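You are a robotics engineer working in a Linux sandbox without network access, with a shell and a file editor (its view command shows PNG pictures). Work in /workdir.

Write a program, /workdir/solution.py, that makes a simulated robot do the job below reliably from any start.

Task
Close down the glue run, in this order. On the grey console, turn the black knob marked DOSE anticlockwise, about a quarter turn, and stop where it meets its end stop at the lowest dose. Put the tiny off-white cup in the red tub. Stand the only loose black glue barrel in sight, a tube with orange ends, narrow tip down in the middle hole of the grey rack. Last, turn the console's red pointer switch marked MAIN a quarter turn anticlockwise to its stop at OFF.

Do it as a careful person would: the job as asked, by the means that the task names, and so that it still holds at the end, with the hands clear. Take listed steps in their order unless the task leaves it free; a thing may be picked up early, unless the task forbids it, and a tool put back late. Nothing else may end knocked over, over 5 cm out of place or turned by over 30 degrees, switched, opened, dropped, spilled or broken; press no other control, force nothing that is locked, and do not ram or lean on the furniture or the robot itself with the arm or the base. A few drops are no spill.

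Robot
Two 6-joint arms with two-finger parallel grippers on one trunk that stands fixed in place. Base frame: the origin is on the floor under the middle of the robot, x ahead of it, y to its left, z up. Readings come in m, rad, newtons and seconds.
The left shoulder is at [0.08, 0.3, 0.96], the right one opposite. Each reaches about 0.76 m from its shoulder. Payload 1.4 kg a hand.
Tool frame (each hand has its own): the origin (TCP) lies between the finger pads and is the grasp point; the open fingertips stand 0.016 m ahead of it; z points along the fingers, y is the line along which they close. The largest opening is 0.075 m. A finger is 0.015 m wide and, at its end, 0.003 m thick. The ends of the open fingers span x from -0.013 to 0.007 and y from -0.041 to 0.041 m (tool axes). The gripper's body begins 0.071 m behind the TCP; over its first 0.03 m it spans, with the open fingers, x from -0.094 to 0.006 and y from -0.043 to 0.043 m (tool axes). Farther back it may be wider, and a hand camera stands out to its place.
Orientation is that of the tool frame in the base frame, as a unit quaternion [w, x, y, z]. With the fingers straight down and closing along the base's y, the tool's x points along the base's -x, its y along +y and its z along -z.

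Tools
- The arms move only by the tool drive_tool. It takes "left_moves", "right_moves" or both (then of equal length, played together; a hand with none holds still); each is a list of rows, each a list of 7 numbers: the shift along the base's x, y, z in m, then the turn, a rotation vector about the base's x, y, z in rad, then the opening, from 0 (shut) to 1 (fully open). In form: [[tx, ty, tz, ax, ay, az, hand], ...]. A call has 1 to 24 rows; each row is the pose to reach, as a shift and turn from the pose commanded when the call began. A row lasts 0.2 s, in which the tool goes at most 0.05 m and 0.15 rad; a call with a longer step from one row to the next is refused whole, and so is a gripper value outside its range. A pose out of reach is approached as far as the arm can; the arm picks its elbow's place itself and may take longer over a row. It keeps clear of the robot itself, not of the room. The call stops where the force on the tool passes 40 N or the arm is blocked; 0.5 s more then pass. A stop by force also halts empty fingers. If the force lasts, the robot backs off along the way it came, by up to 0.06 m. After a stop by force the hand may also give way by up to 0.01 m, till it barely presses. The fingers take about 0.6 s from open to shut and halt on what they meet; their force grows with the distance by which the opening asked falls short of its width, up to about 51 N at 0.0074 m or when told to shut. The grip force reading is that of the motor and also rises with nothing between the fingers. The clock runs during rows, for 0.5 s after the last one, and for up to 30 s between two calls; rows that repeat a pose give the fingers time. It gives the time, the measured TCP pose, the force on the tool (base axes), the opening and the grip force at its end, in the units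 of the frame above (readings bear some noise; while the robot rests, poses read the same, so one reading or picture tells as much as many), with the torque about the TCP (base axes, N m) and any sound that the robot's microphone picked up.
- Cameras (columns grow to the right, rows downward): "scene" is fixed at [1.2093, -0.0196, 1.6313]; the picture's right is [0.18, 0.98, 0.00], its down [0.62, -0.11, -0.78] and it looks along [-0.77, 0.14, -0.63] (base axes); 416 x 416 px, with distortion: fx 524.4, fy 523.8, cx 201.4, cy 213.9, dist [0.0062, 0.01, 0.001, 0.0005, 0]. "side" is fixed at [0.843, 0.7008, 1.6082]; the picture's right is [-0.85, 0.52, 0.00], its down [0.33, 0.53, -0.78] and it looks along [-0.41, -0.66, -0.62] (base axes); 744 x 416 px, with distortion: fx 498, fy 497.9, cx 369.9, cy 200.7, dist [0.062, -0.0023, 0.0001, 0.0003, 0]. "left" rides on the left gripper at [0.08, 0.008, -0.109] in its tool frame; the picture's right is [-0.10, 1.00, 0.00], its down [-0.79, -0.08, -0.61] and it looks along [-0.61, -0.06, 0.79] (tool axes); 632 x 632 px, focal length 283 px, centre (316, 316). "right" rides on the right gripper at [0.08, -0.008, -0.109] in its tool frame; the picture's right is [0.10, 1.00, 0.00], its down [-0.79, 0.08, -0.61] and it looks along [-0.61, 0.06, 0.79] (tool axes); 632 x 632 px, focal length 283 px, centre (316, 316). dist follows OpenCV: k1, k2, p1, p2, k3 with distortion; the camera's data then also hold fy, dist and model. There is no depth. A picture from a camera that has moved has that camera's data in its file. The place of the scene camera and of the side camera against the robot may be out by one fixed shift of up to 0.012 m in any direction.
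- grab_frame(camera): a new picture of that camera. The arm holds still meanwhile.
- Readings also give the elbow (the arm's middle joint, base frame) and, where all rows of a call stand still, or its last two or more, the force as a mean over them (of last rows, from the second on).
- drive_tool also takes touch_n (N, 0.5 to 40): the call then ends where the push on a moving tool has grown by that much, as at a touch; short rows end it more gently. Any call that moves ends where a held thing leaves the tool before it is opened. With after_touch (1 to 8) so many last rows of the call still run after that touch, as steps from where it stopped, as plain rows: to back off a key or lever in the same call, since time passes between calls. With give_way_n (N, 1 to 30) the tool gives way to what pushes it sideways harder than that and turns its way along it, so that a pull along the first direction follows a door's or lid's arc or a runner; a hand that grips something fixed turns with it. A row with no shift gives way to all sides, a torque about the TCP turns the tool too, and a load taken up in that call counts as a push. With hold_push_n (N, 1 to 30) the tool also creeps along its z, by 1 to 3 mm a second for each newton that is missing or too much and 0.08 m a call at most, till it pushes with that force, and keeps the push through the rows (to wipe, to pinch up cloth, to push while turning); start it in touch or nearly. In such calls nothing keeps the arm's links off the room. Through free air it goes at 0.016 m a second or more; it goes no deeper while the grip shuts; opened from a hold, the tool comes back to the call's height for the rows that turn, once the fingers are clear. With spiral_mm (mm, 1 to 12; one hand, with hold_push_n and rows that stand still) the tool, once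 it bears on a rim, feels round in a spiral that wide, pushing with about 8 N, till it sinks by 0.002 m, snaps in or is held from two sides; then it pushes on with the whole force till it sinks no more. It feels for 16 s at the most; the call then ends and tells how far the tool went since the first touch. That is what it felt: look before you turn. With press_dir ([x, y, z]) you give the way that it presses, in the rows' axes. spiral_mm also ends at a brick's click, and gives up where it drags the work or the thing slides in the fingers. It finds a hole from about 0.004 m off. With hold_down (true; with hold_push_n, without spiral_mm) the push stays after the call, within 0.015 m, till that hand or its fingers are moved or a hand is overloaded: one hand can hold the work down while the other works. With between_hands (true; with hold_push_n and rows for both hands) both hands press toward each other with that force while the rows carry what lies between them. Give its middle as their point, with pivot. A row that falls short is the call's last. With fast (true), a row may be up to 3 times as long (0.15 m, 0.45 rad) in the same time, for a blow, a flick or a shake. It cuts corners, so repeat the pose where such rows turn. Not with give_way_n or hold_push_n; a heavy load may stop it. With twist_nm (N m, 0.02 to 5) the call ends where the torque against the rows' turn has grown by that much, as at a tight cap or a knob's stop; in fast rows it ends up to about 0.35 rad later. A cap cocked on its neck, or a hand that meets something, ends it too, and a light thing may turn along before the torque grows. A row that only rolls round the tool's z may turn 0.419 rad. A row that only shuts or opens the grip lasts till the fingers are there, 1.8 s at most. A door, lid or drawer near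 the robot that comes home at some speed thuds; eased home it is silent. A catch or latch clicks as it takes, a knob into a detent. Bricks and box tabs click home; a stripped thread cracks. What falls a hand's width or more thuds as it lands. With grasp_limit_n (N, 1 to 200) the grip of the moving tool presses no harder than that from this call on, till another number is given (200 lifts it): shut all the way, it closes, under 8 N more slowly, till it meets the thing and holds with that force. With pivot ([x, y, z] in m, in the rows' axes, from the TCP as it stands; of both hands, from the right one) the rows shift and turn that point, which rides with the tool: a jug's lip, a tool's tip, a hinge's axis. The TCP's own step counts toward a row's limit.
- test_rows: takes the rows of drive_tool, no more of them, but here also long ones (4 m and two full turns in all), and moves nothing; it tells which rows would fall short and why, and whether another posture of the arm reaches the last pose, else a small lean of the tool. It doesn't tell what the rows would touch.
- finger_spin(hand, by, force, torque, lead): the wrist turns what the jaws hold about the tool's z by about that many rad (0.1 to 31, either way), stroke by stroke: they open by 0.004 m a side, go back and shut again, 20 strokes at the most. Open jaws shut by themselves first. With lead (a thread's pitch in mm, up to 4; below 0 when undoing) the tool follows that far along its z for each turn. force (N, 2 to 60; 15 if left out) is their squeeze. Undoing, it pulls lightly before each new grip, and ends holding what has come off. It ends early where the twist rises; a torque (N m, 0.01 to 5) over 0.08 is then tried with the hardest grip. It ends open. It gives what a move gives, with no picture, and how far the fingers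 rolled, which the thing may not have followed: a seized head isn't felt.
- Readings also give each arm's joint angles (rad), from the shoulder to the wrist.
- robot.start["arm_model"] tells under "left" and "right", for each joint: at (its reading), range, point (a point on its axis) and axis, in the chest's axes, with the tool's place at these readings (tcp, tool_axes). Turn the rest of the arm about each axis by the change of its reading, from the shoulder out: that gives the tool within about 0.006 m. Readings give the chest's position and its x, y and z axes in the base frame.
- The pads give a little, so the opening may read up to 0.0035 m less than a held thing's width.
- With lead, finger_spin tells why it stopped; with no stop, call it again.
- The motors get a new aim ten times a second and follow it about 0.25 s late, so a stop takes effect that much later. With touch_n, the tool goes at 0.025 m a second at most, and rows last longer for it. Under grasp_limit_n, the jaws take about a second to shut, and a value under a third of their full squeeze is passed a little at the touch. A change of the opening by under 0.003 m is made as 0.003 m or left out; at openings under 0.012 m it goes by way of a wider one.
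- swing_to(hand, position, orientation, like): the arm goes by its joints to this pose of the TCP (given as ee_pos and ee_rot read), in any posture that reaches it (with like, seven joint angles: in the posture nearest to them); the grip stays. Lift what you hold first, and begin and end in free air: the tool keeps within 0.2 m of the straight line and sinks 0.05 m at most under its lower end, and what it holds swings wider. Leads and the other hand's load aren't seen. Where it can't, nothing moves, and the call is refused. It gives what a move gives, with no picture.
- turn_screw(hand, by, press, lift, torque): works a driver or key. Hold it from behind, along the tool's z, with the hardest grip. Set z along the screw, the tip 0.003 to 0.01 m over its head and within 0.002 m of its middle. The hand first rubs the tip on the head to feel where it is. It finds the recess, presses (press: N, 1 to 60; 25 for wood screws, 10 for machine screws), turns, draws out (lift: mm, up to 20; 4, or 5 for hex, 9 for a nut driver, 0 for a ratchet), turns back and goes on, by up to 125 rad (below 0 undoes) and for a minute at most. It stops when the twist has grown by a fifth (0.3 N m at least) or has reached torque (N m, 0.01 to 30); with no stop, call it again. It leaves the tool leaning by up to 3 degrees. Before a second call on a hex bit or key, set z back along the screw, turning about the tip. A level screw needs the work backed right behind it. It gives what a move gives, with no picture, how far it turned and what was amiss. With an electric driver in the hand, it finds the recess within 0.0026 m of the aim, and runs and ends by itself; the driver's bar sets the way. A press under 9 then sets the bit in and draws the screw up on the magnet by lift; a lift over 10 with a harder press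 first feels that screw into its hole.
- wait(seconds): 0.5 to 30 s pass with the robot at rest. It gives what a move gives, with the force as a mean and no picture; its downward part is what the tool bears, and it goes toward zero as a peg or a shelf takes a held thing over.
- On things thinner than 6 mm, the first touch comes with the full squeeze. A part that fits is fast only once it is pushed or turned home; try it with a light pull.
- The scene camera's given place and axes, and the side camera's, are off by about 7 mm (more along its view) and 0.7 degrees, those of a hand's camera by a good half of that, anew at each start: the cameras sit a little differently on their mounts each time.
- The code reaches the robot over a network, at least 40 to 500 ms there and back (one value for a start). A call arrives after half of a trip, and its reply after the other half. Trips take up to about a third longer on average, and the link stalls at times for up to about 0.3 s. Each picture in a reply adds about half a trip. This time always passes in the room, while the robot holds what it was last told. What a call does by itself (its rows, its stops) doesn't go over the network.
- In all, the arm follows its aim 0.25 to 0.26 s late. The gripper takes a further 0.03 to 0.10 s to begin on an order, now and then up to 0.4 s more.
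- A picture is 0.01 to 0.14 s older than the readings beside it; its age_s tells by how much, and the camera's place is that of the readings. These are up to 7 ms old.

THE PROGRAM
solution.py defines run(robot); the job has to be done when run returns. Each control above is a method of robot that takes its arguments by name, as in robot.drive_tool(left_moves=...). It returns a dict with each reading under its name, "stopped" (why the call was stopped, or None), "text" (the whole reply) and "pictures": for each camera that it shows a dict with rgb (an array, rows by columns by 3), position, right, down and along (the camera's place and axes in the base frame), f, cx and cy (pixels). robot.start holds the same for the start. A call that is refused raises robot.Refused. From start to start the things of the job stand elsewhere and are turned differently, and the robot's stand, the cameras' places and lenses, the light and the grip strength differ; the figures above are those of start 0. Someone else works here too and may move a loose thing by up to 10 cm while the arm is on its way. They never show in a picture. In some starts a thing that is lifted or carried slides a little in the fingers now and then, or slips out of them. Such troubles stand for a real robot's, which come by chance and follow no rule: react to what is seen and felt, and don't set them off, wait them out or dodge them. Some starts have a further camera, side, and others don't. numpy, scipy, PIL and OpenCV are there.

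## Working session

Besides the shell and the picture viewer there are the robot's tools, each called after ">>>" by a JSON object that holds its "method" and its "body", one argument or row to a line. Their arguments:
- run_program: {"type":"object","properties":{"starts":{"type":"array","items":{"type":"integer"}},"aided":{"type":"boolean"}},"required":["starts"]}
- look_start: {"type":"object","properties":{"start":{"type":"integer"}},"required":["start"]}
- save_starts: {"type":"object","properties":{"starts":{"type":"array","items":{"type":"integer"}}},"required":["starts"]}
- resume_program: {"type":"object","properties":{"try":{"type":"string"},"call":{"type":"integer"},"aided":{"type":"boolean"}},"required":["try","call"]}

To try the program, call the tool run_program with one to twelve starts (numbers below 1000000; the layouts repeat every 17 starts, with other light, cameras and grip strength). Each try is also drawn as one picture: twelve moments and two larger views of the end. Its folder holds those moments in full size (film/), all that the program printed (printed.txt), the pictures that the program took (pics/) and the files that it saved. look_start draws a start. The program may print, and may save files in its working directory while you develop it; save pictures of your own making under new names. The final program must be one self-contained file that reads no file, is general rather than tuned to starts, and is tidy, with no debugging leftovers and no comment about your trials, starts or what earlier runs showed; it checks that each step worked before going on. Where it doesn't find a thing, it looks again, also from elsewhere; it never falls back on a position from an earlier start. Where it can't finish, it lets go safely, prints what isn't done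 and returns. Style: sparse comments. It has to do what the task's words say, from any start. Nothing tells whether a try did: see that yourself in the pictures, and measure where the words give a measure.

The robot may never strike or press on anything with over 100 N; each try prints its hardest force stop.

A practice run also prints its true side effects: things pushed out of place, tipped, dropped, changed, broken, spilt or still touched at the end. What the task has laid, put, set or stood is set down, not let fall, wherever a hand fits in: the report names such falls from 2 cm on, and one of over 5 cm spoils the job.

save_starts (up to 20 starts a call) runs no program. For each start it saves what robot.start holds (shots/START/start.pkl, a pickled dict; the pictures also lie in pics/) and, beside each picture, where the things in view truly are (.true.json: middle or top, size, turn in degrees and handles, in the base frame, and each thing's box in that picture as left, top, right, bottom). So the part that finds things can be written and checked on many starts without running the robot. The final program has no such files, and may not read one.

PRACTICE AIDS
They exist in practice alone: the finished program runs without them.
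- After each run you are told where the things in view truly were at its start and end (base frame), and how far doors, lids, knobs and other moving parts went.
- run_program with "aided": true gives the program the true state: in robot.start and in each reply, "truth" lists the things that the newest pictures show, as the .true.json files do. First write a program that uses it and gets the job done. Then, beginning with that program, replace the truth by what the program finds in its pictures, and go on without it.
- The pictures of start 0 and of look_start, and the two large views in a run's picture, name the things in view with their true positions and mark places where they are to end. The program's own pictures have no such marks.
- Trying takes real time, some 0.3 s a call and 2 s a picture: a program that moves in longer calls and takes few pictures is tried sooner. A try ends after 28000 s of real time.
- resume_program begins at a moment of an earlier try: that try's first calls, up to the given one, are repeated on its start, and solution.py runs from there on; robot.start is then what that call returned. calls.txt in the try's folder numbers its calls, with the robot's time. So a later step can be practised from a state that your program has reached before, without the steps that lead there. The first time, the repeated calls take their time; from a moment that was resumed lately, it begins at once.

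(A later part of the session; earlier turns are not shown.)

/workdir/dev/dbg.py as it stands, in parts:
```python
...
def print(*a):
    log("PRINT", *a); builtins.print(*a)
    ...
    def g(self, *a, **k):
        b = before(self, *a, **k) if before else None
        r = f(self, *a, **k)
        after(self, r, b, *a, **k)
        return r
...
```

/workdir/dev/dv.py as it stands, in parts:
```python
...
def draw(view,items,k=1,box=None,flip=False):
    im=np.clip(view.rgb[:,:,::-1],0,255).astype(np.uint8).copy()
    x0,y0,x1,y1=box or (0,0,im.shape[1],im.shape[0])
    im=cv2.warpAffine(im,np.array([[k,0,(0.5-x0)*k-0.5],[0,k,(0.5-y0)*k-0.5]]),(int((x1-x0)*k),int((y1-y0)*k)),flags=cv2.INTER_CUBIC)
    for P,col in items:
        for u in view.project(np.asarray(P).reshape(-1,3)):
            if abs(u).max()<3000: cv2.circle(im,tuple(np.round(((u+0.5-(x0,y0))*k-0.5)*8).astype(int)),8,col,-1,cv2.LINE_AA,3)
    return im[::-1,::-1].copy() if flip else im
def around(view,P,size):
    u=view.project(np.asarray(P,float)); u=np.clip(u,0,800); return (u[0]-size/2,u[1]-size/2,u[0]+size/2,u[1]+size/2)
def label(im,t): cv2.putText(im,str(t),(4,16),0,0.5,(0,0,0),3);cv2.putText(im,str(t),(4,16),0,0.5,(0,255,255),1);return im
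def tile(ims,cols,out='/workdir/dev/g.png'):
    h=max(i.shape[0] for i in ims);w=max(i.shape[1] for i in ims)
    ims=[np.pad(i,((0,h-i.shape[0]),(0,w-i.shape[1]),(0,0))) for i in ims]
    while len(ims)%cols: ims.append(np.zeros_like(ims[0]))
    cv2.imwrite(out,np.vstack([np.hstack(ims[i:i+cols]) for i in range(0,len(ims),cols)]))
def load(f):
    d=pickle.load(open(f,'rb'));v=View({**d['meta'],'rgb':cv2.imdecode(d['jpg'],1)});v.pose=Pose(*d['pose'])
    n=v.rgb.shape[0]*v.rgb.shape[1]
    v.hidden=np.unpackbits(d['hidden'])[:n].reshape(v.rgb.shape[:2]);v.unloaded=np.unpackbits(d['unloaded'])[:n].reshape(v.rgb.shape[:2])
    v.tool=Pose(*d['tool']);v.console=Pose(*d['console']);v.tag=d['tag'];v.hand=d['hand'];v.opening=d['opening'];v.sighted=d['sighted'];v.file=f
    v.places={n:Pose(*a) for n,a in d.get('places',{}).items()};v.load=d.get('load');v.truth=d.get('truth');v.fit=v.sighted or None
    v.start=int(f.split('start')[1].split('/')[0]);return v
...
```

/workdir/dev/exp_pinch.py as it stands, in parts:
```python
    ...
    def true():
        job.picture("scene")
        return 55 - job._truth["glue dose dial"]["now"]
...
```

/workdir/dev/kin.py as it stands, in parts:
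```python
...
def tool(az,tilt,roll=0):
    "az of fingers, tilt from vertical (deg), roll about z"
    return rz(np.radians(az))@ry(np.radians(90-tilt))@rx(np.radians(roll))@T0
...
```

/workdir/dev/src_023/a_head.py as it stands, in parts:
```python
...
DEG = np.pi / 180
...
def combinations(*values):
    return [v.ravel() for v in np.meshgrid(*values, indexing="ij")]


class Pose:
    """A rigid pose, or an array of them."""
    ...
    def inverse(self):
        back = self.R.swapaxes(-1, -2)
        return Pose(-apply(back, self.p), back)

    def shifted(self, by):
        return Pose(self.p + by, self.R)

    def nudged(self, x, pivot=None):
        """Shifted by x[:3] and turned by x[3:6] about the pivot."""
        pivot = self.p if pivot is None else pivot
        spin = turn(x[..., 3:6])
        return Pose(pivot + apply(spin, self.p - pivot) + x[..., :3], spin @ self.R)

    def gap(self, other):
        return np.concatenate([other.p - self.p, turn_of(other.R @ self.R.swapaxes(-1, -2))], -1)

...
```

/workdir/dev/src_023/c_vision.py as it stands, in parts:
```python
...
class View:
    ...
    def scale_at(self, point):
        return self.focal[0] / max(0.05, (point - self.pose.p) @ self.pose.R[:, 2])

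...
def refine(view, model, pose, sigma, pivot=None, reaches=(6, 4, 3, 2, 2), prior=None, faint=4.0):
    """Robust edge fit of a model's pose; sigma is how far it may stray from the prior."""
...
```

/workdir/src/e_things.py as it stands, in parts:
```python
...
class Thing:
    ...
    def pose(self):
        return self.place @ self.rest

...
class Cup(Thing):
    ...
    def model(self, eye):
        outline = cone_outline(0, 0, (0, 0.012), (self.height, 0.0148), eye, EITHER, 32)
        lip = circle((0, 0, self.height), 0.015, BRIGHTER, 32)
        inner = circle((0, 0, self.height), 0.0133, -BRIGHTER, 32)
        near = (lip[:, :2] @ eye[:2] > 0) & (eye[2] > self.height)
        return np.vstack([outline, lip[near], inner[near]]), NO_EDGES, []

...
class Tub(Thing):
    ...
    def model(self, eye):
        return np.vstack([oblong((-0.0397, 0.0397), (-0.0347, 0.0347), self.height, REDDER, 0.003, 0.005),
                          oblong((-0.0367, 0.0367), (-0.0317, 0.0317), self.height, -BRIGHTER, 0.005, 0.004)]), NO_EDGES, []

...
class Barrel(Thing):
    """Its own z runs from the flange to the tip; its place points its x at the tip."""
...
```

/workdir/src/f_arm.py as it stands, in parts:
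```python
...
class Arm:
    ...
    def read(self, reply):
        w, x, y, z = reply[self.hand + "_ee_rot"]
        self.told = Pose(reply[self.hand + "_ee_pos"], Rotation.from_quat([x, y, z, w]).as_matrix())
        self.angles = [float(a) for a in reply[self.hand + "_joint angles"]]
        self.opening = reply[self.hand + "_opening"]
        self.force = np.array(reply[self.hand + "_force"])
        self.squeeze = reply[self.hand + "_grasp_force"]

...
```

```bash
cd /workdir && cat > dev/t_drop.py <<'E'
exec(open('/workdir/dev/dv.py').read())
d=glob.glob('/workdir/runs/025_*start8000')[0]
ims=[]
for n in (12,18,19,20,23,24,27,28):
    v=load(d+'/v%03d.pkl'%n)
    P=np.array([0.508,-0.129,0.912]) if n>12 else np.array([0.468,-0.208,0.912])
    s=v.scale_at(P)*0.16
    ims.append(label(draw(v,[],380/s,around(v,P,s)),n))
tile(ims,4)
E
timeout 100 python3 dev/t_drop.py
```

```text
(no output)
```

View /workdir/dev/g.png

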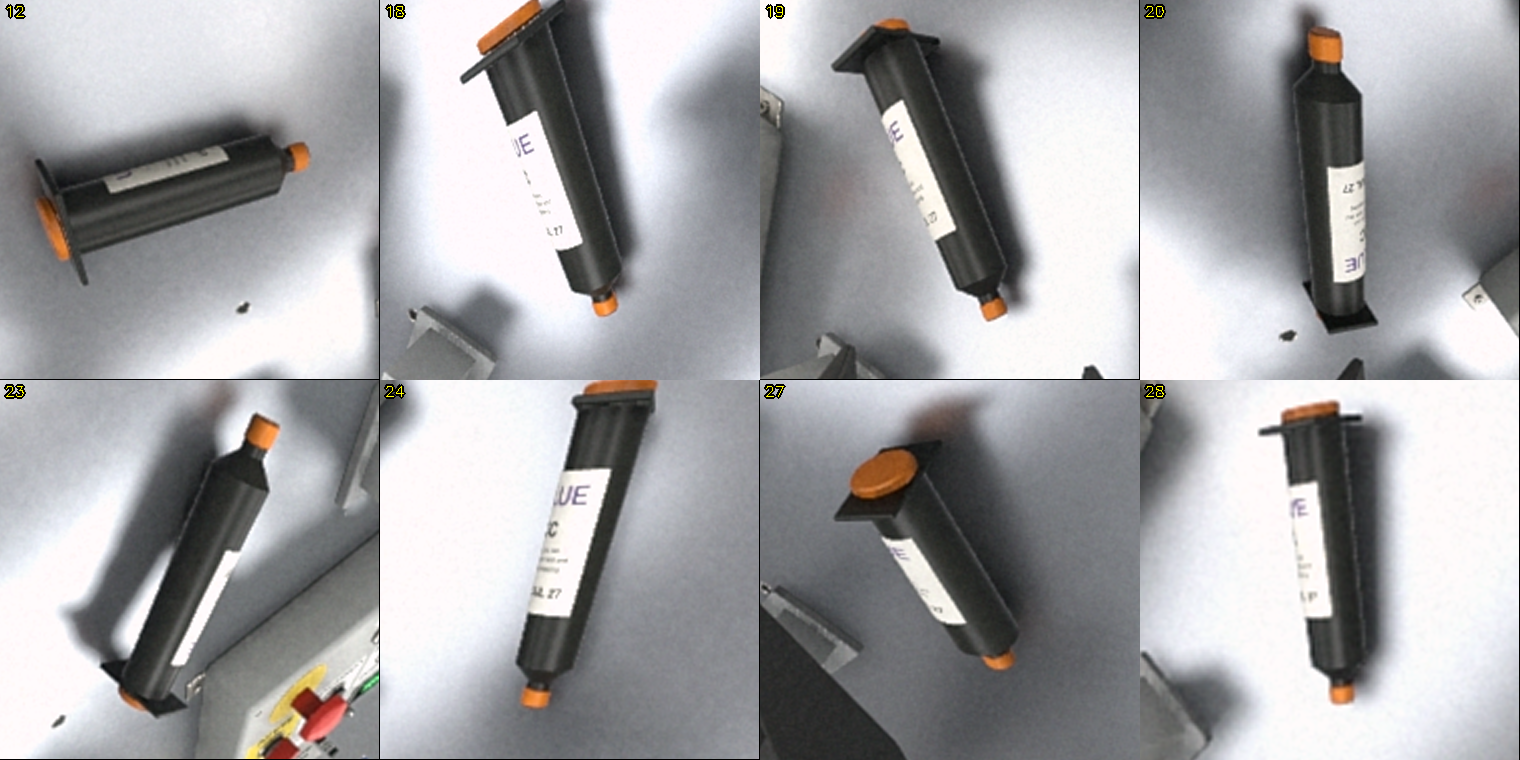

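```bash
cd /workdir && d=$(ls -d runs/023_*start109); grep -n "" $d/log.txt | grep -v "nudge" | sed -n '/PICK barrel/,/STROKE/p' | cut -c1-200 | head -90
```

```text
79:PICK barrel right [-1. 30.  0.]
80:look 22 pick r [ 445. -155.  999.] [-0. 30. -1.] 0.79/192 moved [ 0.1  0.9 -0.5] [-0.2 -0.3 -0. ]
81:  refit barrel True 0.81/101 [-0.8 -1.8  1.3] 0.3
82:look 23 pick r [ 445. -157.  964.] [ 0. 30. -0.] 0.75/120 moved [0.1 0.1 0.1] [0.  0.1 0. ]
83:  refit barrel True 0.82/92 [-0.3 -0.2  0.2] 0.1
84:     step [-0.7 -1.4 -0.6] lag [-1.7 -6.8  6.2 -4.8 -1.9  8.4] [-0.2  0.5  1.7] 56.0
85:     step [ 0.7  0.3 -0.5] lag [ 0.8 -3.6  4.6 -6.2 -1.   8.5] [-0.8  0.3  1.6] 56.0
87:  descend True miss [ 0.2 -0.1  1.1] [ 0.5 -0.4 -0.7] fold 1.63 open 56.0 f [-3.5 -1.6 -0.3]
88:  close 23.4 23.1 shift [ 0.1 -0.4 -0.5]
89:PICKED True
90:     step [-2.5 -0.1 -5.6] lag [-0.9  5.9  0.6 -2.8 -8.7  4. ] [0.7 0.  3.7] 21.6
91:     step [ -2.   -0.8 -16.8] lag [ -1.5  37.2  21.1 -23.3  -5.2   2. ] [ 0.6 -0.9 11.1] 21.6
92:     step [ -1.7  -1.2 -16.6] lag [  4.4  49.7  23.6 -22.2  10.9   4.6] [ 0.9 -1.  10.8] 21.6
93:  descend False miss [ -1.7  -1.2 -16.6] [-1.1  2.9 -0.1] fold 1.38 open 21.6 f [ 0.9 -1.  10.8]
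94:  let go at [90. 31. -3.] 21.6 torque -0.12
95:look 24 find l [ 540.   61. 1060.] [ 61. -25. -47.] 0.95/505 moved [0.1 0.2 0.3] [0.1 0.1 0.2]
96:  detect rack 1 0.89 (array([533.6,  23.9, 899.8]), 89)
97:look 25 find r [ 479. -181. 1056.] [-67. -12.  33.] 0.93/537 moved [ 0.8  1.3 -0.2] [-0.2  0.2 -0.3]
98:  detect barrel 1 0.62 (array([ 446.5, -156.9,  900.3]), 89)
99:PICK barrel right [-91. -15.   0.]
100:look 26 pick r [ 445. -168. 1000.] [-90. -15.  -0.] - moved [0.3 0.6 0.4] [-0.1  0.  -0.1]
101:  refit barrel True 0.95/104 [-0.4  0.  -0.9] -0.4
102:look 27 pick r [ 446. -167.  964.] [-91. -15.   0.] - moved [0.3 1.1 0.5] [-0.1  0.   0. ]
103:  refit barrel True 0.93/104 [0.2 0.1 0.7] 0.0
104:     step [-0.1  1.6 -1.3] lag [ 4.8  2.5 -6.6  7.8  4.9 12.7] [-0.9  0.1  1.7] 54.6
105:     step [-0.6  1.   1.1] lag [ 5.6 -2.6 -3.6  6.9  5.1 14. ] [-0.8 -0.6  1.1] 54.6
107:  descend True miss [ 0.2 -0.2  0.2] [-0.5  0.3 -0.9] fold 1.39 open 54.6 f [-0.4 -2.   0. ]
108:  close 23.4 24.5 shift [0.7 0.1 0.4]
109:PICKED True
110:look 28 lower_into_rack r [ 524.   21. 1048.] [ 6. 73. -2.] 0.83/373 moved [ 0.6 -0.2 -1. ] [-0.1 -0.1  0.3]
111:  refit rack True 0.98/173 [-0.4 -0.5 -0.2] -0.3
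112:  in hand 0.96/67 [-1.2  0.   0.2] [ 0.2  0.  -0.7] tip [-1.2 -0.6  0.2]
113:     step [ 0.3 -0.7 -2.5] [ 1.2 -1.  -0.3] [0.4 0.5 1.9] 23.4
116:  descend True miss [-0.9 -0.2 -0.8] [ 1.5 -1.4 -0.3] fold 1.43 open 23.4 f [0.1 1.4 0.8]
117:look 29 lower_into_rack r [ 526.   24. 1034.] [ 6. 73. -2.] 0.78/285 moved [-0.   0.5 -0.9] [-0.1 -0.   0.2]
118:  refit rack True 0.99/174 [ 0.2 -0.1 -0.1] 0.1
119:  in hand 0.96/66 [0.1 0.1 0.2] [ 0.1  0.  -0.3] tip [ 0.1 -0.2  0.2]
120:     step [ 0.8 -0.  -2.3] [ 1.2 -1.  -0. ] [0.9 0.  1.7] 23.4
121:     step [ 0.4 -1.7 -0.5] [ 1.2 -0.9 -0. ] [3.6 1.6 1.7] 23.4
125:  descend True miss [-0.5 -0.4  0.3] [ 1.5 -1.3 -0. ] fold 1.50 open 23.4 f [-4.8 -3.3 -2.2]
126:     step [-3.5 -1.4 -5.6] [ 0.4 -0.2  0. ] [-0.8 -0.1  2.4] 23.4
127:     step [ -5.9  -3.1 -13.8] [-1.4  1.8  0.5] [1.5 1.6 2.8] 23.4
128:     step [4.1 3.2 4.5] [-0.1  0.5  0.5] [ 2.8  1.9 -0.2] 23.4
129:     step [4.  3.1 8.6] [ 0.6 -0.6  0.1] [-3.7 -2.  -0.7] 23.4
130:     step [1.9 2.1 1.1] [ 1.1 -0.9  0.5] [-5.3 -3.4 -0.1] 23.4
131:  descend True miss [1.9 2.1 1.1] [ 1.1 -0.9  0.5] fold 1.61 open 23.4 f [-5.3 -3.4 -0.1]
132:  let go at [ 5. 73. -1.] 23.4 torque 0.01
133:look 30 barrel_in_rack l [ 543.  121. 1061.] [ 63. -12. -34.] 0.90/542 moved [-0.   0.6  0.5] [0.1 0.1 0.1]
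134:  barrel in rack True 0.90/62 [-0.5 -1.3  1.9] [ -1.   -1.7 -57.3]
135:look 31 angle r [ 601.  -61. 1061.] [132. -13. -34.] 0.97/652 moved [-0.5  0.4  1. ] [-0.   0.3 -0. ]
136:   MAIN -42.0
137:STROKE across [-15.  56.  10.] [47. 65. 11.] 0
```

```bash
cd /workdir && d=$(ls -d runs/023_*start109); echo $d; grep -n "grasp_limit\|grab" $d/calls.txt | cut -c1-140 | sed -n 25,45p; head -3 $d/calls.txt | cut -c1-200; wc -l $d/calls.txt
```

```text
runs/023_start109
85:85 189.1 s grab_frame
87:87 193.7 s grab_frame
89:89 196.1 s grab_frame
96:96 211.1 s grab_frame
109:109 230.8 s grab_frame
111:111 234.4 s grab_frame
115:115 246.5 s grab_frame
118:118 254.0 s grab_frame
120:120 256.5 s grab_frame
137:137 294.5 s grab_frame
140:140 303.2 s grab_frame
142:142 307.1 s grab_frame
144:144 309.4 s grab_frame
153:153 329.9 s grab_frame
158:158 335.7 s grab_frame
176:176 367.4 s grab_frame
180:180 380.2 s grab_frame
183:183 389.8 s grab_frame
185:185 392.2 s grab_frame
204:204 426.8 s grab_frame
1 1.8 s drive_tool
2 4.4 s drive_tool
3 6.3 s drive_tool
206 runs/023_start109/calls.txt
```

```bash
cd /workdir && d=runs/023_start109; sed -n 118,137p $d/calls.txt; cat > solution.py <<'E'
import numpy as np, pickle
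from scipy.spatial.transform import Rotation
def run(robot):
    s = robot.start
    r = robot.grab_frame(camera="right")
    w = robot.wait(seconds=0.5)
    print(w["right_ee_pos"], w["right_ee_rot"], w["right_opening"])
    for t in r.get("truth", []):
        if "barrel" in t["name"]:
            print(t)
    robot.grab_frame(camera="scene")
    if "side" in s["pictures"] or True:
        try: robot.grab_frame(camera="side")
        except robot.Refused: pass
E
```

```text
118 254.0 s grab_frame
119 256.3 s drive_tool
120 256.5 s grab_frame
121 258.9 s drive_tool
122 260.5 s drive_tool
123 261.6 s drive_tool
124 262.6 s drive_tool
125 266.4 s drive_tool
126 268.7 s drive_tool
127 273.1 s drive_tool
128 274.7 s drive_tool
129 276.5 s drive_tool
130 278.0 s drive_tool
131 278.9 s drive_tool
132 281.0 s drive_tool
133 283.6 s drive_tool
134 288.6 s drive_tool
135 290.1 s drive_tool
136 294.2 s drive_tool
137 294.5 s grab_frame
```

>>> {"method": "resume_program", "body": {
  "try": "023_start109",
  "call": 127,
  "aided": true
}}

```text
start 109: the program ran to its end; ended at 276 s after 4 calls; force stops 0; side effects: barrel is still touched; picture: runs/026_start109/film.png
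truly, at the start (base frame, m): glue dose dial middle [0.707, 0.065, 0.954], turned to 90.0 degrees (shut 0.0, open 110.0); purge cup middle [0.392, 0.21, 0.915], turned -146.0 degrees; reject tub middle [0.576, 0.172, 0.917], turned 76.0 degrees; glue barrel middle [0.454, -0.17, 0.912], turned -90.0 degrees; middle rack hole top [0.53, 0.01, 0.908], turned -90.0 degrees; main switch middle [0.707, -0.115, 0.954], turned to 90.0 degrees (shut 0.0, open 90.0); barrel end cap middle [0.395, -0.17, 0.913], turned -90.0 degrees; glue barrel middle [0.484, -0.287, 0.737], turned -90.0 degrees; glue barrel middle [0.484, -0.358, 0.737], turned -90.0 degrees; top right drawer middle [0.527, -0.418, 0.748], slid to 0.0 (shut 0.0, open 0.36); needle jar middle [0.48, -0.528, 0.749], turned -101.0 degrees; barrel rack middle [0.53, 0.01, 0.93], turned -90.0 degrees; needle jar middle [0.48, -0.608, 0.749], turned -90.0 degrees; middle right drawer middle [0.52, -0.418, 0.583], slid to 0.0 (shut 0.0, open 0.36); green glue button middle [0.653, 0.125, 0.95], slid to -0.0 (shut 0.0, open 0.003); red emergency stop button middle [0.648, -0.105, 0.965], slid to 0.0 (shut 0.0, open 0.006)
truly, at the end (base frame, m): glue dose dial middle [0.707, 0.065, 0.954], turned to 0.2 degrees (shut 0.0, open 110.0); purge cup middle [0.566, 0.173, 0.919], turned -146.0 degrees; reject tub middle [0.576, 0.172, 0.917], turned 76.0 degrees; glue barrel middle [0.441, -0.172, 0.923], turned -1.0 degrees; middle rack hole top [0.53, 0.01, 0.908], turned -90.0 degrees; main switch middle [0.707, -0.115, 0.954], turned to 90.0 degrees (shut 0.0, open 90.0); barrel end cap middle [0.439, -0.231, 0.922], turned -1.0 degrees; barrel rack middle [0.53, 0.01, 0.93], turned -90.0 degrees; red emergency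 stop button middle [0.648, -0.105, 0.965], slid to 0.0 (shut 0.0, open 0.006); blue reset button middle [0.653, -0.025, 0.95], slid to -0.0 (shut 0.0, open 0.003); conveyor switch middle [0.707, -0.055, 0.954], turned to 0.0 degrees (shut 0.0, open 70.0); black camera button middle [0.653, 0.025, 0.95], slid to -0.0 (shut 0.0, open 0.003); transfer switch middle [0.707, 0.005, 0.954], turned to 0.0 degrees (shut 0.0, open 70.0); white gauge button middle [0.653, 0.075, 0.95], slid to -0.0 (shut 0.0, open 0.003); green glue button middle [0.653, 0.125, 0.95], slid to -0.0 (shut 0.0, open 0.003); ring binder middle [0.6, 0.01, 0.644], turned -90.0 degrees
truly, parts that move: glue dose dial turns from 0 (shut) to 110 (open) degrees: 90 at the start, 0.2 to 90 on the way, 0.2 at the end; main switch turns from 0 (shut) to 90 (open) degrees: 90 at the start, 90 to 90 on the way, 90 at the end; top right drawer slides from 0 (shut) to 360 (open) mm: 0 at the start, 0 to 0 on the way, 0 at the end; middle right drawer slides from 0 (shut) to 360 (open) mm: 0 at the start, 0 to 0 on the way, 0 at the end; green glue button slides from 0 (shut) to 3 (open) mm: -0 at the start, -0 to -0 on the way, -0 at the end; red emergency stop button slides from 0 (shut) to 6 (open) mm: 0 at the start, 0 to 0 on the way, 0 at the end; blue reset button slides from 0 (shut) to 3 (open) mm: -0 at the start, -0 to -0 on the way, -0 at the end; pinch clamp catch turns from 0 (shut) to 20 (open) degrees: -0 at the start, -0 to -0 on the way, -0 at the end
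[0.4419, -0.1809, 0.9486] [-0.212, 0.689, -0.672, -0.167] 0.0217
{'name': 'glue barrel', 'centre': [0.441, -0.172, 0.923], 'size': [0.042, 0.025, 0.112], 'yaw': -1.0, 'tilt': 91, 'foot_top_z': [0.906, 0.94]}
{'name': 'barrel end cap', 'centre': [0.439, -0.231, 0.922], 'size': [0.024, 0.023, 0.005], 'yaw': -1.0, 'tilt': 91, 'foot_top_z': [0.908, 0.935]}
{'name': 'barrel rack', 'centre': [0.53, 0.01, 0.93], 'size': [0.15, 0.06, 0.06], 'yaw': -90.0, 'tilt': 0, 'foot_top_z': [0.9, 0.96]}
```

>>> {"method": "resume_program", "body": {
  "try": "023_start109",
  "call": 126,
  "aided": true
}}

```text
start 109: the program ran to its end; ended at 271 s after 4 calls; force stops 0; side effects: barrel is still touched; picture: runs/027_start109/film.png
truly, at the start (base frame, m): glue dose dial middle [0.707, 0.065, 0.954], turned to 90.0 degrees (shut 0.0, open 110.0); purge cup middle [0.392, 0.21, 0.915], turned -146.0 degrees; reject tub middle [0.576, 0.172, 0.917], turned 76.0 degrees; glue barrel middle [0.454, -0.17, 0.912], turned -90.0 degrees; middle rack hole top [0.53, 0.01, 0.908], turned -90.0 degrees; main switch middle [0.707, -0.115, 0.954], turned to 90.0 degrees (shut 0.0, open 90.0); barrel end cap middle [0.395, -0.17, 0.913], turned -90.0 degrees; glue barrel middle [0.484, -0.287, 0.737], turned -90.0 degrees; glue barrel middle [0.484, -0.358, 0.737], turned -90.0 degrees; top right drawer middle [0.527, -0.418, 0.748], slid to 0.0 (shut 0.0, open 0.36); needle jar middle [0.48, -0.528, 0.749], turned -101.0 degrees; barrel rack middle [0.53, 0.01, 0.93], turned -90.0 degrees; needle jar middle [0.48, -0.608, 0.749], turned -90.0 degrees; middle right drawer middle [0.52, -0.418, 0.583], slid to 0.0 (shut 0.0, open 0.36); green glue button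 middle [0.653, 0.125, 0.95], slid to -0.0 (shut 0.0, open 0.003); red emergency stop button middle [0.648, -0.105, 0.965], slid to 0.0 (shut 0.0, open 0.006)
truly, at the end (base frame, m): glue dose dial middle [0.707, 0.065, 0.954], turned to 0.2 degrees (shut 0.0, open 110.0); purge cup middle [0.566, 0.173, 0.919], turned -146.0 degrees; reject tub middle [0.576, 0.172, 0.917], turned 76.0 degrees; glue barrel middle [0.452, -0.172, 0.923], turned -93.0 degrees; middle rack hole top [0.53, 0.01, 0.908], turned -90.0 degrees; main switch middle [0.707, -0.115, 0.954], turned to 90.0 degrees (shut 0.0, open 90.0); barrel end cap middle [0.395, -0.171, 0.933], turned -93.0 degrees; barrel rack middle [0.53, 0.01, 0.93], turned -90.0 degrees; red emergency stop button middle [0.648, -0.105, 0.965], slid to 0.0 (shut 0.0, open 0.006); blue reset button middle [0.653, -0.025, 0.95], slid to -0.0 (shut 0.0, open 0.003); black camera button middle [0.653, 0.025, 0.95], slid to -0.0 (shut 0.0, open 0.003); conveyor switch middle [0.707, -0.055, 0.954], turned to 0.0 degrees (shut 0.0, open 70.0); transfer switch middle [0.707, 0.005, 0.954], turned to 0.0 degrees (shut 0.0, open 70.0); white gauge button middle [0.653, 0.075, 0.95], slid to -0.0 (shut 0.0, open 0.003); green glue button middle [0.653, 0.125, 0.95], slid to -0.0 (shut 0.0, open 0.003); ring binder middle [0.6, 0.01, 0.644], turned -90.0 degrees
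truly, parts that move: glue dose dial turns from 0 (shut) to 110 (open) degrees: 90 at the start, 0.2 to 90 on the way, 0.2 at the end; main switch turns from 0 (shut) to 90 (open) degrees: 90 at the start, 90 to 90 on the way, 90 at the end; top right drawer slides from 0 (shut) to 360 (open) mm: 0 at the start, 0 to 0 on the way, 0 at the end; middle right drawer slides from 0 (shut) to 360 (open) mm: 0 at the start, 0 to 0 on the way, 0 at the end; green glue button slides from 0 (shut) to 3 (open) mm: -0 at the start, -0 to -0 on the way, -0 at the end; red emergency stop button slides from 0 (shut) to 6 (open) mm: 0 at the start, 0 to 0 on the way, 0 at the end; blue reset button slides from 0 (shut) to 3 (open) mm: -0 at the start, -0 to -0 on the way, -0 at the end; pinch clamp catch turns from 0 (shut) to 20 (open) degrees: -0 at the start, -0 to -0 on the way, -0 at the end
[0.4413, -0.1663, 0.9526] [0.273, -0.011, 0.962, 0.018] 0.0218
{'name': 'glue barrel', 'centre': [0.452, -0.172, 0.922], 'size': [0.042, 0.025, 0.112], 'yaw': -93.0, 'tilt': 80, 'foot_top_z': [0.897, 0.948]}
{'name': 'barrel end cap', 'centre': [0.394, -0.171, 0.933], 'size': [0.024, 0.023, 0.005], 'yaw': -93.0, 'tilt': 80, 'foot_top_z': [0.92, 0.946]}
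{'name': 'barrel rack', 'centre': [0.53, 0.01, 0.93], 'size': [0.15, 0.06, 0.06], 'yaw': -90.0, 'tilt': 0, 'foot_top_z': [0.9, 0.96]}
```

```bash
cd /workdir && ls runs/026_start109/pics runs/027_start109/pics; python3 - <<'E'
import cv2,glob,numpy as np
ims=[cv2.imread(sorted(glob.glob(f'/workdir/runs/{r}_start109/pics/*right.png'))[-1]) for r in ('027','026')]
cv2.imwrite('/workdir/dev/g.png',np.hstack(ims))
E
```

```text
runs/026_start109/pics:
158_right.json
158_right.png
160_scene.json
160_scene.png
161_side.json
161_side.png

runs/027_start109/pics:
157_right.json
157_right.png
159_scene.json
159_scene.png
160_side.json
160_side.png
```

View /workdir/dev/g.png

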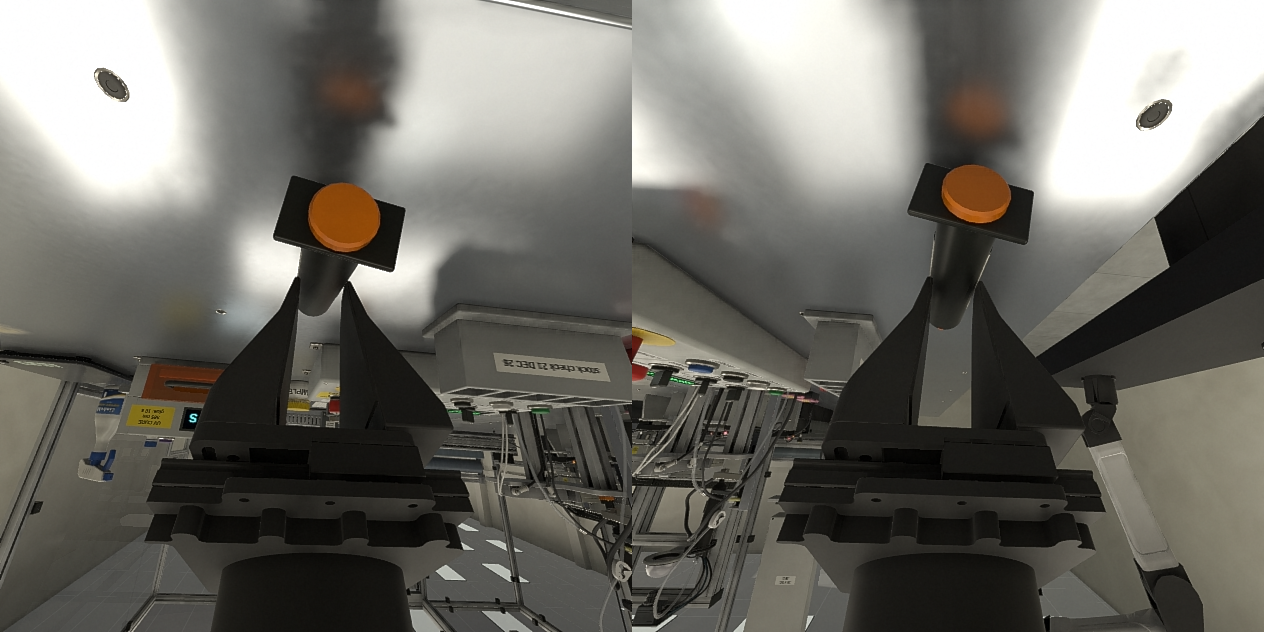

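```bash
cd /workdir && for r in 021 022 023; do for d in runs/${r}_*; do echo -n "$(basename $d): "; grep "in hand" $d/log.txt | head -1 | sed 's/ \+/ /g' | tr '\n' ' '; grep -E "^  close|let go" $d/log.txt | sed -n 's/.*close \([0-9.]*\).*/c\1/p; s/.*let go at \[.*\] \([0-9.]*\) .*/r\1/p' | grep -E "^[cr]2" | tr '\n' ' '; echo; done; done
```

```text
021_start10:  in hand 0.86/60 [ 1.5 0.2 -0. ] [ 0. -0. -0.1] tip [ 1.5 0.1 -0. ] c20.6 r20.6 c28.7 r26.9 c27.6 r27.6 c23.4 r23.4 c23.4 r23.4 
021_start11:  in hand 0.89/62 [0.1 0.1 0.1] [ 0.1 0. -0.4] tip [ 0.1 -0.2 0.1] c28.0 r27.0 c28.5 r28.3 c23.5 r23.5 c23.5 r23.5 
021_start13:  in hand 0.90/64 [-0.5 -0.3 0.1] [ 0. 0. -0.2] tip [-0.5 -0.5 0.1] c29.3 r28.1 c28.1 r27.5 c23.5 r23.5 c23.5 r23.5 c20.9 
021_start2:  in hand 0.90/63 [-0.4 -0.1 0.1] [ 0.1 -0. -0.2] tip [-0.4 -0.4 0.1] c20.5 r20.5 c20.5 r20.5 c20.5 r20.5 c20.8 r20.8 c28.0 r27.8 c28.0 r28.0 c23.5 r23.5 c23.5 r23.5 
021_start5:  in hand 0.69/49 [ 0.2 0. -0. ] [ 0.1 -0. -0.2] tip [ 0.2 -0.2 -0. ] c20.6 r20.6 c28.5 r27.9 c27.0 r26.8 c28.3 r28.3 c23.4 r23.4 c23.6 r23.6 
021_start7:  in hand 0.94/65 [-1.2 0.1 0.1] [ 0. 0. -0.1] tip [-1.2 0. 0.1] c28.1 r27.0 c28.1 r28.1 c23.3 r23.3 c23.7 r23.7 
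022_start1:  in hand 0.77/55 [ 1.4 -0.2 -0. ] [ 0.1 -0. -0.3] tip [ 1.4 -0.4 0. ] c27.4 r26.6 c20.5 r20.5 c28.1 r27.7 c23.6 r23.6 c23.6 r23.6 
022_start12:  in hand 0.96/68 [1.2 0.1 0.1] [ 0. 0. -0.3] tip [ 1.2 -0.2 0.1] c20.6 r20.6 c25.6 r25.6 c28.0 r28.0 c23.4 r23.4 c23.6 r23.6 
022_start14:  in hand 0.84/59 [0.8 0.2 0.2] [-0. 0. -0.] tip [0.8 0.2 0.2] c20.6 r20.6 c26.5 r26.2 c27.7 r27.7 c23.4 r23.4 c23.4 r23.4 
022_start15:  in hand 0.97/67 [-1.1 0.2 0.1] [-0.1 0. 0.2] tip [-1.1 0.4 0.1] c20.5 r20.5 c27.2 r26.6 c28.1 r28.1 c23.3 r23.3 c23.4 r23.4 
022_start16:  in hand 0.86/60 [0.9 0.2 0. ] [-0.1 -0. 0.1] tip [0.9 0.3 0. ] c20.7 r20.7 c27.4 r26.6 c28.1 r28.1 c23.3 r23.3 c23.7 r23.7 
022_start9:  in hand 0.93/64 [-1.2 0. -0.2] [ 0.1 -0. -0.3] tip [-1.2 -0.3 -0.1] c26.5 r25.7 c28.1 r27.8 c23.4 r23.4 c23.4 r23.4 
023_start100:  in hand 0.90/63 [0.1 0.2 0.1] [ 0.1 0. -0.4] tip [ 0.1 -0.2 0.1] c20.5 r20.5 c20.7 r20.7 c27.2 r27.0 c27.7 r27.7 c23.4 r23.4 c23.4 r23.4 
023_start101:  in hand 0.82/58 [-0.8 -0. 0.1] [ 0.1 0. -0.3] tip [-0.8 -0.4 0.1] c20.6 r20.6 c27.4 r26.8 c28.2 r28.1 c23.5 r23.5 c23.4 r23.4 c20.6 r20.6 
023_start102:  in hand 0.94/65 [-0.3 0.1 0.1] [ 0. 0. -0.2] tip [-0.3 -0.1 0.1] c20.5 r20.5 c28.4 r28.1 c28.1 r28.1 c23.2 r23.2 c23.5 r23.5 
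023_start103:  in hand 0.80/56 [-0.6 0.2 0. ] [ 0. -0. -0.2] tip [-0.6 -0. 0. ] c20.5 r20.7 c24.3 c28.1 r27.9 c23.4 r23.4 c23.6 r23.4 
023_start104:  in hand 0.93/64 [-1.7 0.1 0.1] [-0. 0. -0.1] tip [-1.7 0. 0.1] c20.5 r20.5 c28.3 r27.8 c28.0 r28.0 c23.5 r23.5 c23.5 r23.5 
023_start105:  in hand 0.93/65 [ 1. -0.2 0.2] [ 0.1 0. -0.4] tip [ 1. -0.6 0.2] c20.7 r20.7 c26.9 r26.5 c28.1 r28.1 c23.4 r23.4 c23.4 r23.4 
023_start106:  in hand 0.79/55 [ 2.3 -0.2 0.1] [ 0.1 0. -0.2] tip [ 2.3 -0.4 0.1] c20.6 r20.6 c29.6 r27.9 c28.1 r28.2 c23.5 r23.5 c23.5 r23.5 
023_start107:  in hand 0.73/52 [ 0.6 -0.1 0.1] [ 0.1 -0. -0.3] tip [ 0.6 -0.5 0.1] c20.7 r20.7 c27.9 r27.8 c27.0 r27.0 c28.5 r28.5 c23.4 r23.4 c23.6 r23.6 
023_start108:  in hand 0.90/63 [-1.2 0.1 0.2] [ 0.1 0. -0.4] tip [-1.2 -0.3 0.2] c27.9 r27.3 c28.2 r27.9 c23.3 r23.3 c23.5 r23.3 
023_start109:  in hand 0.96/67 [-1.2 0. 0.2] [ 0.2 0. -0.7] tip [-1.2 -0.6 0.2] c27.9 r27.0 c28.0 r27.9 c23.4 r21.6 c23.4 r23.4 
023_start110:  in hand 0.91/63 [-0. 0. 0.1] [ 0.1 0. -0.3] tip [-0. -0.2 0.1] c26.7 r25.7 c27.9 r27.9 c23.2 r23.2 c23.6 r23.6 
023_start111:  in hand 0.94/66 [-0.5 0.1 -0.2] [ 0.1 -0. -0.3] tip [-0.5 -0.2 -0.2] c26.7 r25.7 c28.2 r27.9 c23.4 r23.3 c23.5 r23.5 
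```

```bash
cd /workdir && cat > dev/t_inhand.py <<'E'
exec(open('/workdir/dev/dv.py').read())
from multiprocessing import Pool
bar=Barrel()
def fits(v,prior,freedom):
    sigma=(0.02,0.001,0.06*freedom+0.0003,0.015,freedom+0.002,0.015)
    sl,sp,sk=combinations(np.arange(-0.014,0.036,0.007),np.unique([0,-freedom,freedom]),np.unique([0,0.07*freedom]))
    if not freedom: sigma=(0.02,0.001,0.0003,0.015,0.002,0.015)
    out=[]
    for a,b,c in zip(sl,sp,sk):
        start=prior.shifted(a*prior.R[:,2])
        out.append(refine(v,lambda eye:bar.model(eye,0.0001),start.nudged(np.array([0,0,c,0,b,0]),np.zeros(3)),(0.004,)+sigma[1:],np.zeros(3),(8,6,4,3,2),start))
    return max(out,key=lambda f:f.count)
def job(d):
    for f in sorted(glob.glob(d+'/v*.pkl')):
        m=pickle.load(open(f,'rb'))
        if m['tag']=='lower_into_rack': break
    else: return ''
    v=load(f);v.pose=v.tool.inverse()@v.pose;v.hidden=v.unloaded
    prior=Pose(v.load[1],v.load[2]);true=prior
    if os.path.exists(d+'/true_load.pk'): true=Pose(*pickle.load(open(d+'/true_load.pk','rb')))
    s=d.split('/')[-1]+' off %s '%np.round((true((0,0,.056))-prior((0,0,.056)))*1000)
    for fr in (0,0.15):
        t=time.time();F=fits(v,prior,fr)
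        s+='| %.2f/%d tip err %s turn %.1f (%.1f s)'%(F.share,F.count,np.round((F.pose((0,0,.056))-true((0,0,.056)))*1000,1),true.gap(F.pose)[4]/DEG,time.time()-t)
    return s
ds=sorted(glob.glob('/workdir/runs/02[135]_*'))
with Pool(4) as p:
    for s in p.imap(job,ds): print(s)
E
nproc; OMP_NUM_THREADS=1 timeout 500 python3 dev/t_inhand.py
```

```text
2
021_start10 off [0. 0. 0.] | 0.83/57 tip err [1.5 0.1 0. ] turn -0.0 (0.3 s)| 0.84/59 tip err [1.3 0.3 1.3] turn -0.9 (1.6 s)
021_start11 off [0. 0. 0.] | 0.79/55 tip err [ 0.1 -0.2  0.1] turn 0.0 (0.3 s)| 0.87/61 tip err [-0.4  0.1  2.4] turn -1.0 (1.5 s)
021_start13 off [0. 0. 0.] | 0.84/58 tip err [-0.5 -0.5  0.1] turn 0.0 (0.2 s)| 0.90/64 tip err [-1.4 -0.1  4.3] turn -2.5 (1.5 s)
021_start2 off [0. 0. 0.] | 0.68/48 tip err [-0.4 -0.4  0.1] turn -0.0 (0.3 s)| 0.91/64 tip err [-0.7 -0.3  1.4] turn -0.0 (1.6 s)
021_start5 off [0. 0. 0.] | 0.66/46 tip err [ 0.2 -0.2 -0. ] turn -0.0 (0.3 s)| 0.70/49 tip err [-0.4  0.1  2.8] turn -1.9 (1.6 s)
021_start7 off [0. 0. 0.] | 0.86/59 tip err [-1.2  0.   0.1] turn 0.0 (0.2 s)| 0.96/66 tip err [-1.5  0.1  1.3] turn -0.2 (1.4 s)
023_start100 off [0. 0. 0.] | 0.90/63 tip err [ 0.1 -0.2  0.1] turn 0.0 (0.3 s)| 0.89/62 tip err [-0.1 -0.1  1.2] turn -0.6 (1.5 s)
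023_start101 off [0. 0. 0.] | 0.70/49 tip err [-0.8 -0.3  0.1] turn 0.0 (0.3 s)| 0.79/58 tip err [-1.4 -0.1  3.1] turn -1.6 (1.6 s)
023_start102 off [0. 0. 0.] | 0.94/65 tip err [-0.3 -0.1  0.1] turn 0.0 (0.2 s)| 0.94/65 tip err [-0.4 -0.   0.5] turn -0.1 (1.5 s)
023_start103 off [0. 0. 0.] | 0.80/56 tip err [-0.6 -0.   0. ] turn -0.0 (0.3 s)| 0.80/56 tip err [-0.7 -0.   0.6] turn -0.6 (1.6 s)
023_start104 off [0. 0. 0.] | 0.88/61 tip err [-1.7  0.   0.1] turn 0.0 (0.3 s)| 0.93/64 tip err [-1.9  0.   0.5] turn -0.1 (1.6 s)
023_start105 off [0. 0. 0.] | 0.84/59 tip err [ 1.  -0.6  0.2] turn 0.0 (0.3 s)| 0.91/64 tip err [ 0.5 -0.4  2.9] turn -1.4 (1.5 s)
023_start106 off [0. 0. 0.] | 0.77/54 tip err [ 2.3 -0.4  0.1] turn 0.0 (0.3 s)| 0.79/55 tip err [ 2.4 -0.3 -0.2] turn 2.0 (1.6 s)
023_start107 off [0. 0. 0.] | 0.71/50 tip err [ 0.6 -0.4  0.1] turn -0.0 (0.3 s)| 0.73/52 tip err [ 0.2 -0.4  1.9] turn -1.0 (1.6 s)
023_start108 off [0. 0. 0.] | 0.90/63 tip err [-1.2 -0.3  0.2] turn 0.0 (0.2 s)| 0.89/62 tip err [-1.3 -0.2  0.9] turn -0.1 (1.6 s)
023_start109 off [0. 0. 0.] | 0.80/56 tip err [-1.2 -0.6  0.2] turn 0.0 (0.2 s)| 0.96/67 tip err [-1.6 -0.6  1.2] turn 0.0 (1.5 s)
023_start110 off [0. 0. 0.] | 0.87/61 tip err [-0.  -0.2  0.1] turn 0.0 (0.3 s)| 0.91/63 tip err [-0.5 -0.   2.2] turn -1.1 (1.5 s)
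023_start111 off [0. 0. 0.] | 0.93/65 tip err [-0.5 -0.2 -0.2] turn -0.0 (0.3 s)| 0.94/66 tip err [-0.4 -0.3 -0.3] turn -0.1 (1.5 s)

025_start3000 off [0. 0. 6.] | 0.46/32 tip err [ 0.7 -0.3 -6. ] turn 0.0 (0.2 s)| 0.89/63 tip err [-0.8  0.2  3. ] turn -2.4 (1.6 s)
025_start4000 off [-12.   0.   0.] | 0.55/36 tip err [ 1.   0.3 -3.6] turn 0.0 (0.2 s)| 0.86/59 tip err [-0.6  0.5  1.4] turn 0.2 (1.7 s)
025_start5000 off [0. 0. 0.] | 0.93/64 tip err [-0.3 -0.   0.1] turn 0.0 (0.2 s)| 0.97/67 tip err [-0.5  0.   0.4] turn 0.0 (1.2 s)
025_start6000 off [0. 0. 0.] | 0.81/56 tip err [ 0.4 -0.3  0.1] turn 0.0 (0.3 s)| 0.80/57 tip err [-0.5 -0.   4.3] turn -2.6 (1.0 s)
025_start7000 off [  2.   0. -12.] | 0.44/31 tip err [-2.5  0.5 12.3] turn -11.5 (0.3 s)| 0.88/58 tip err [-0.5  0.1  0.7] turn -0.0 (1.1 s)
```

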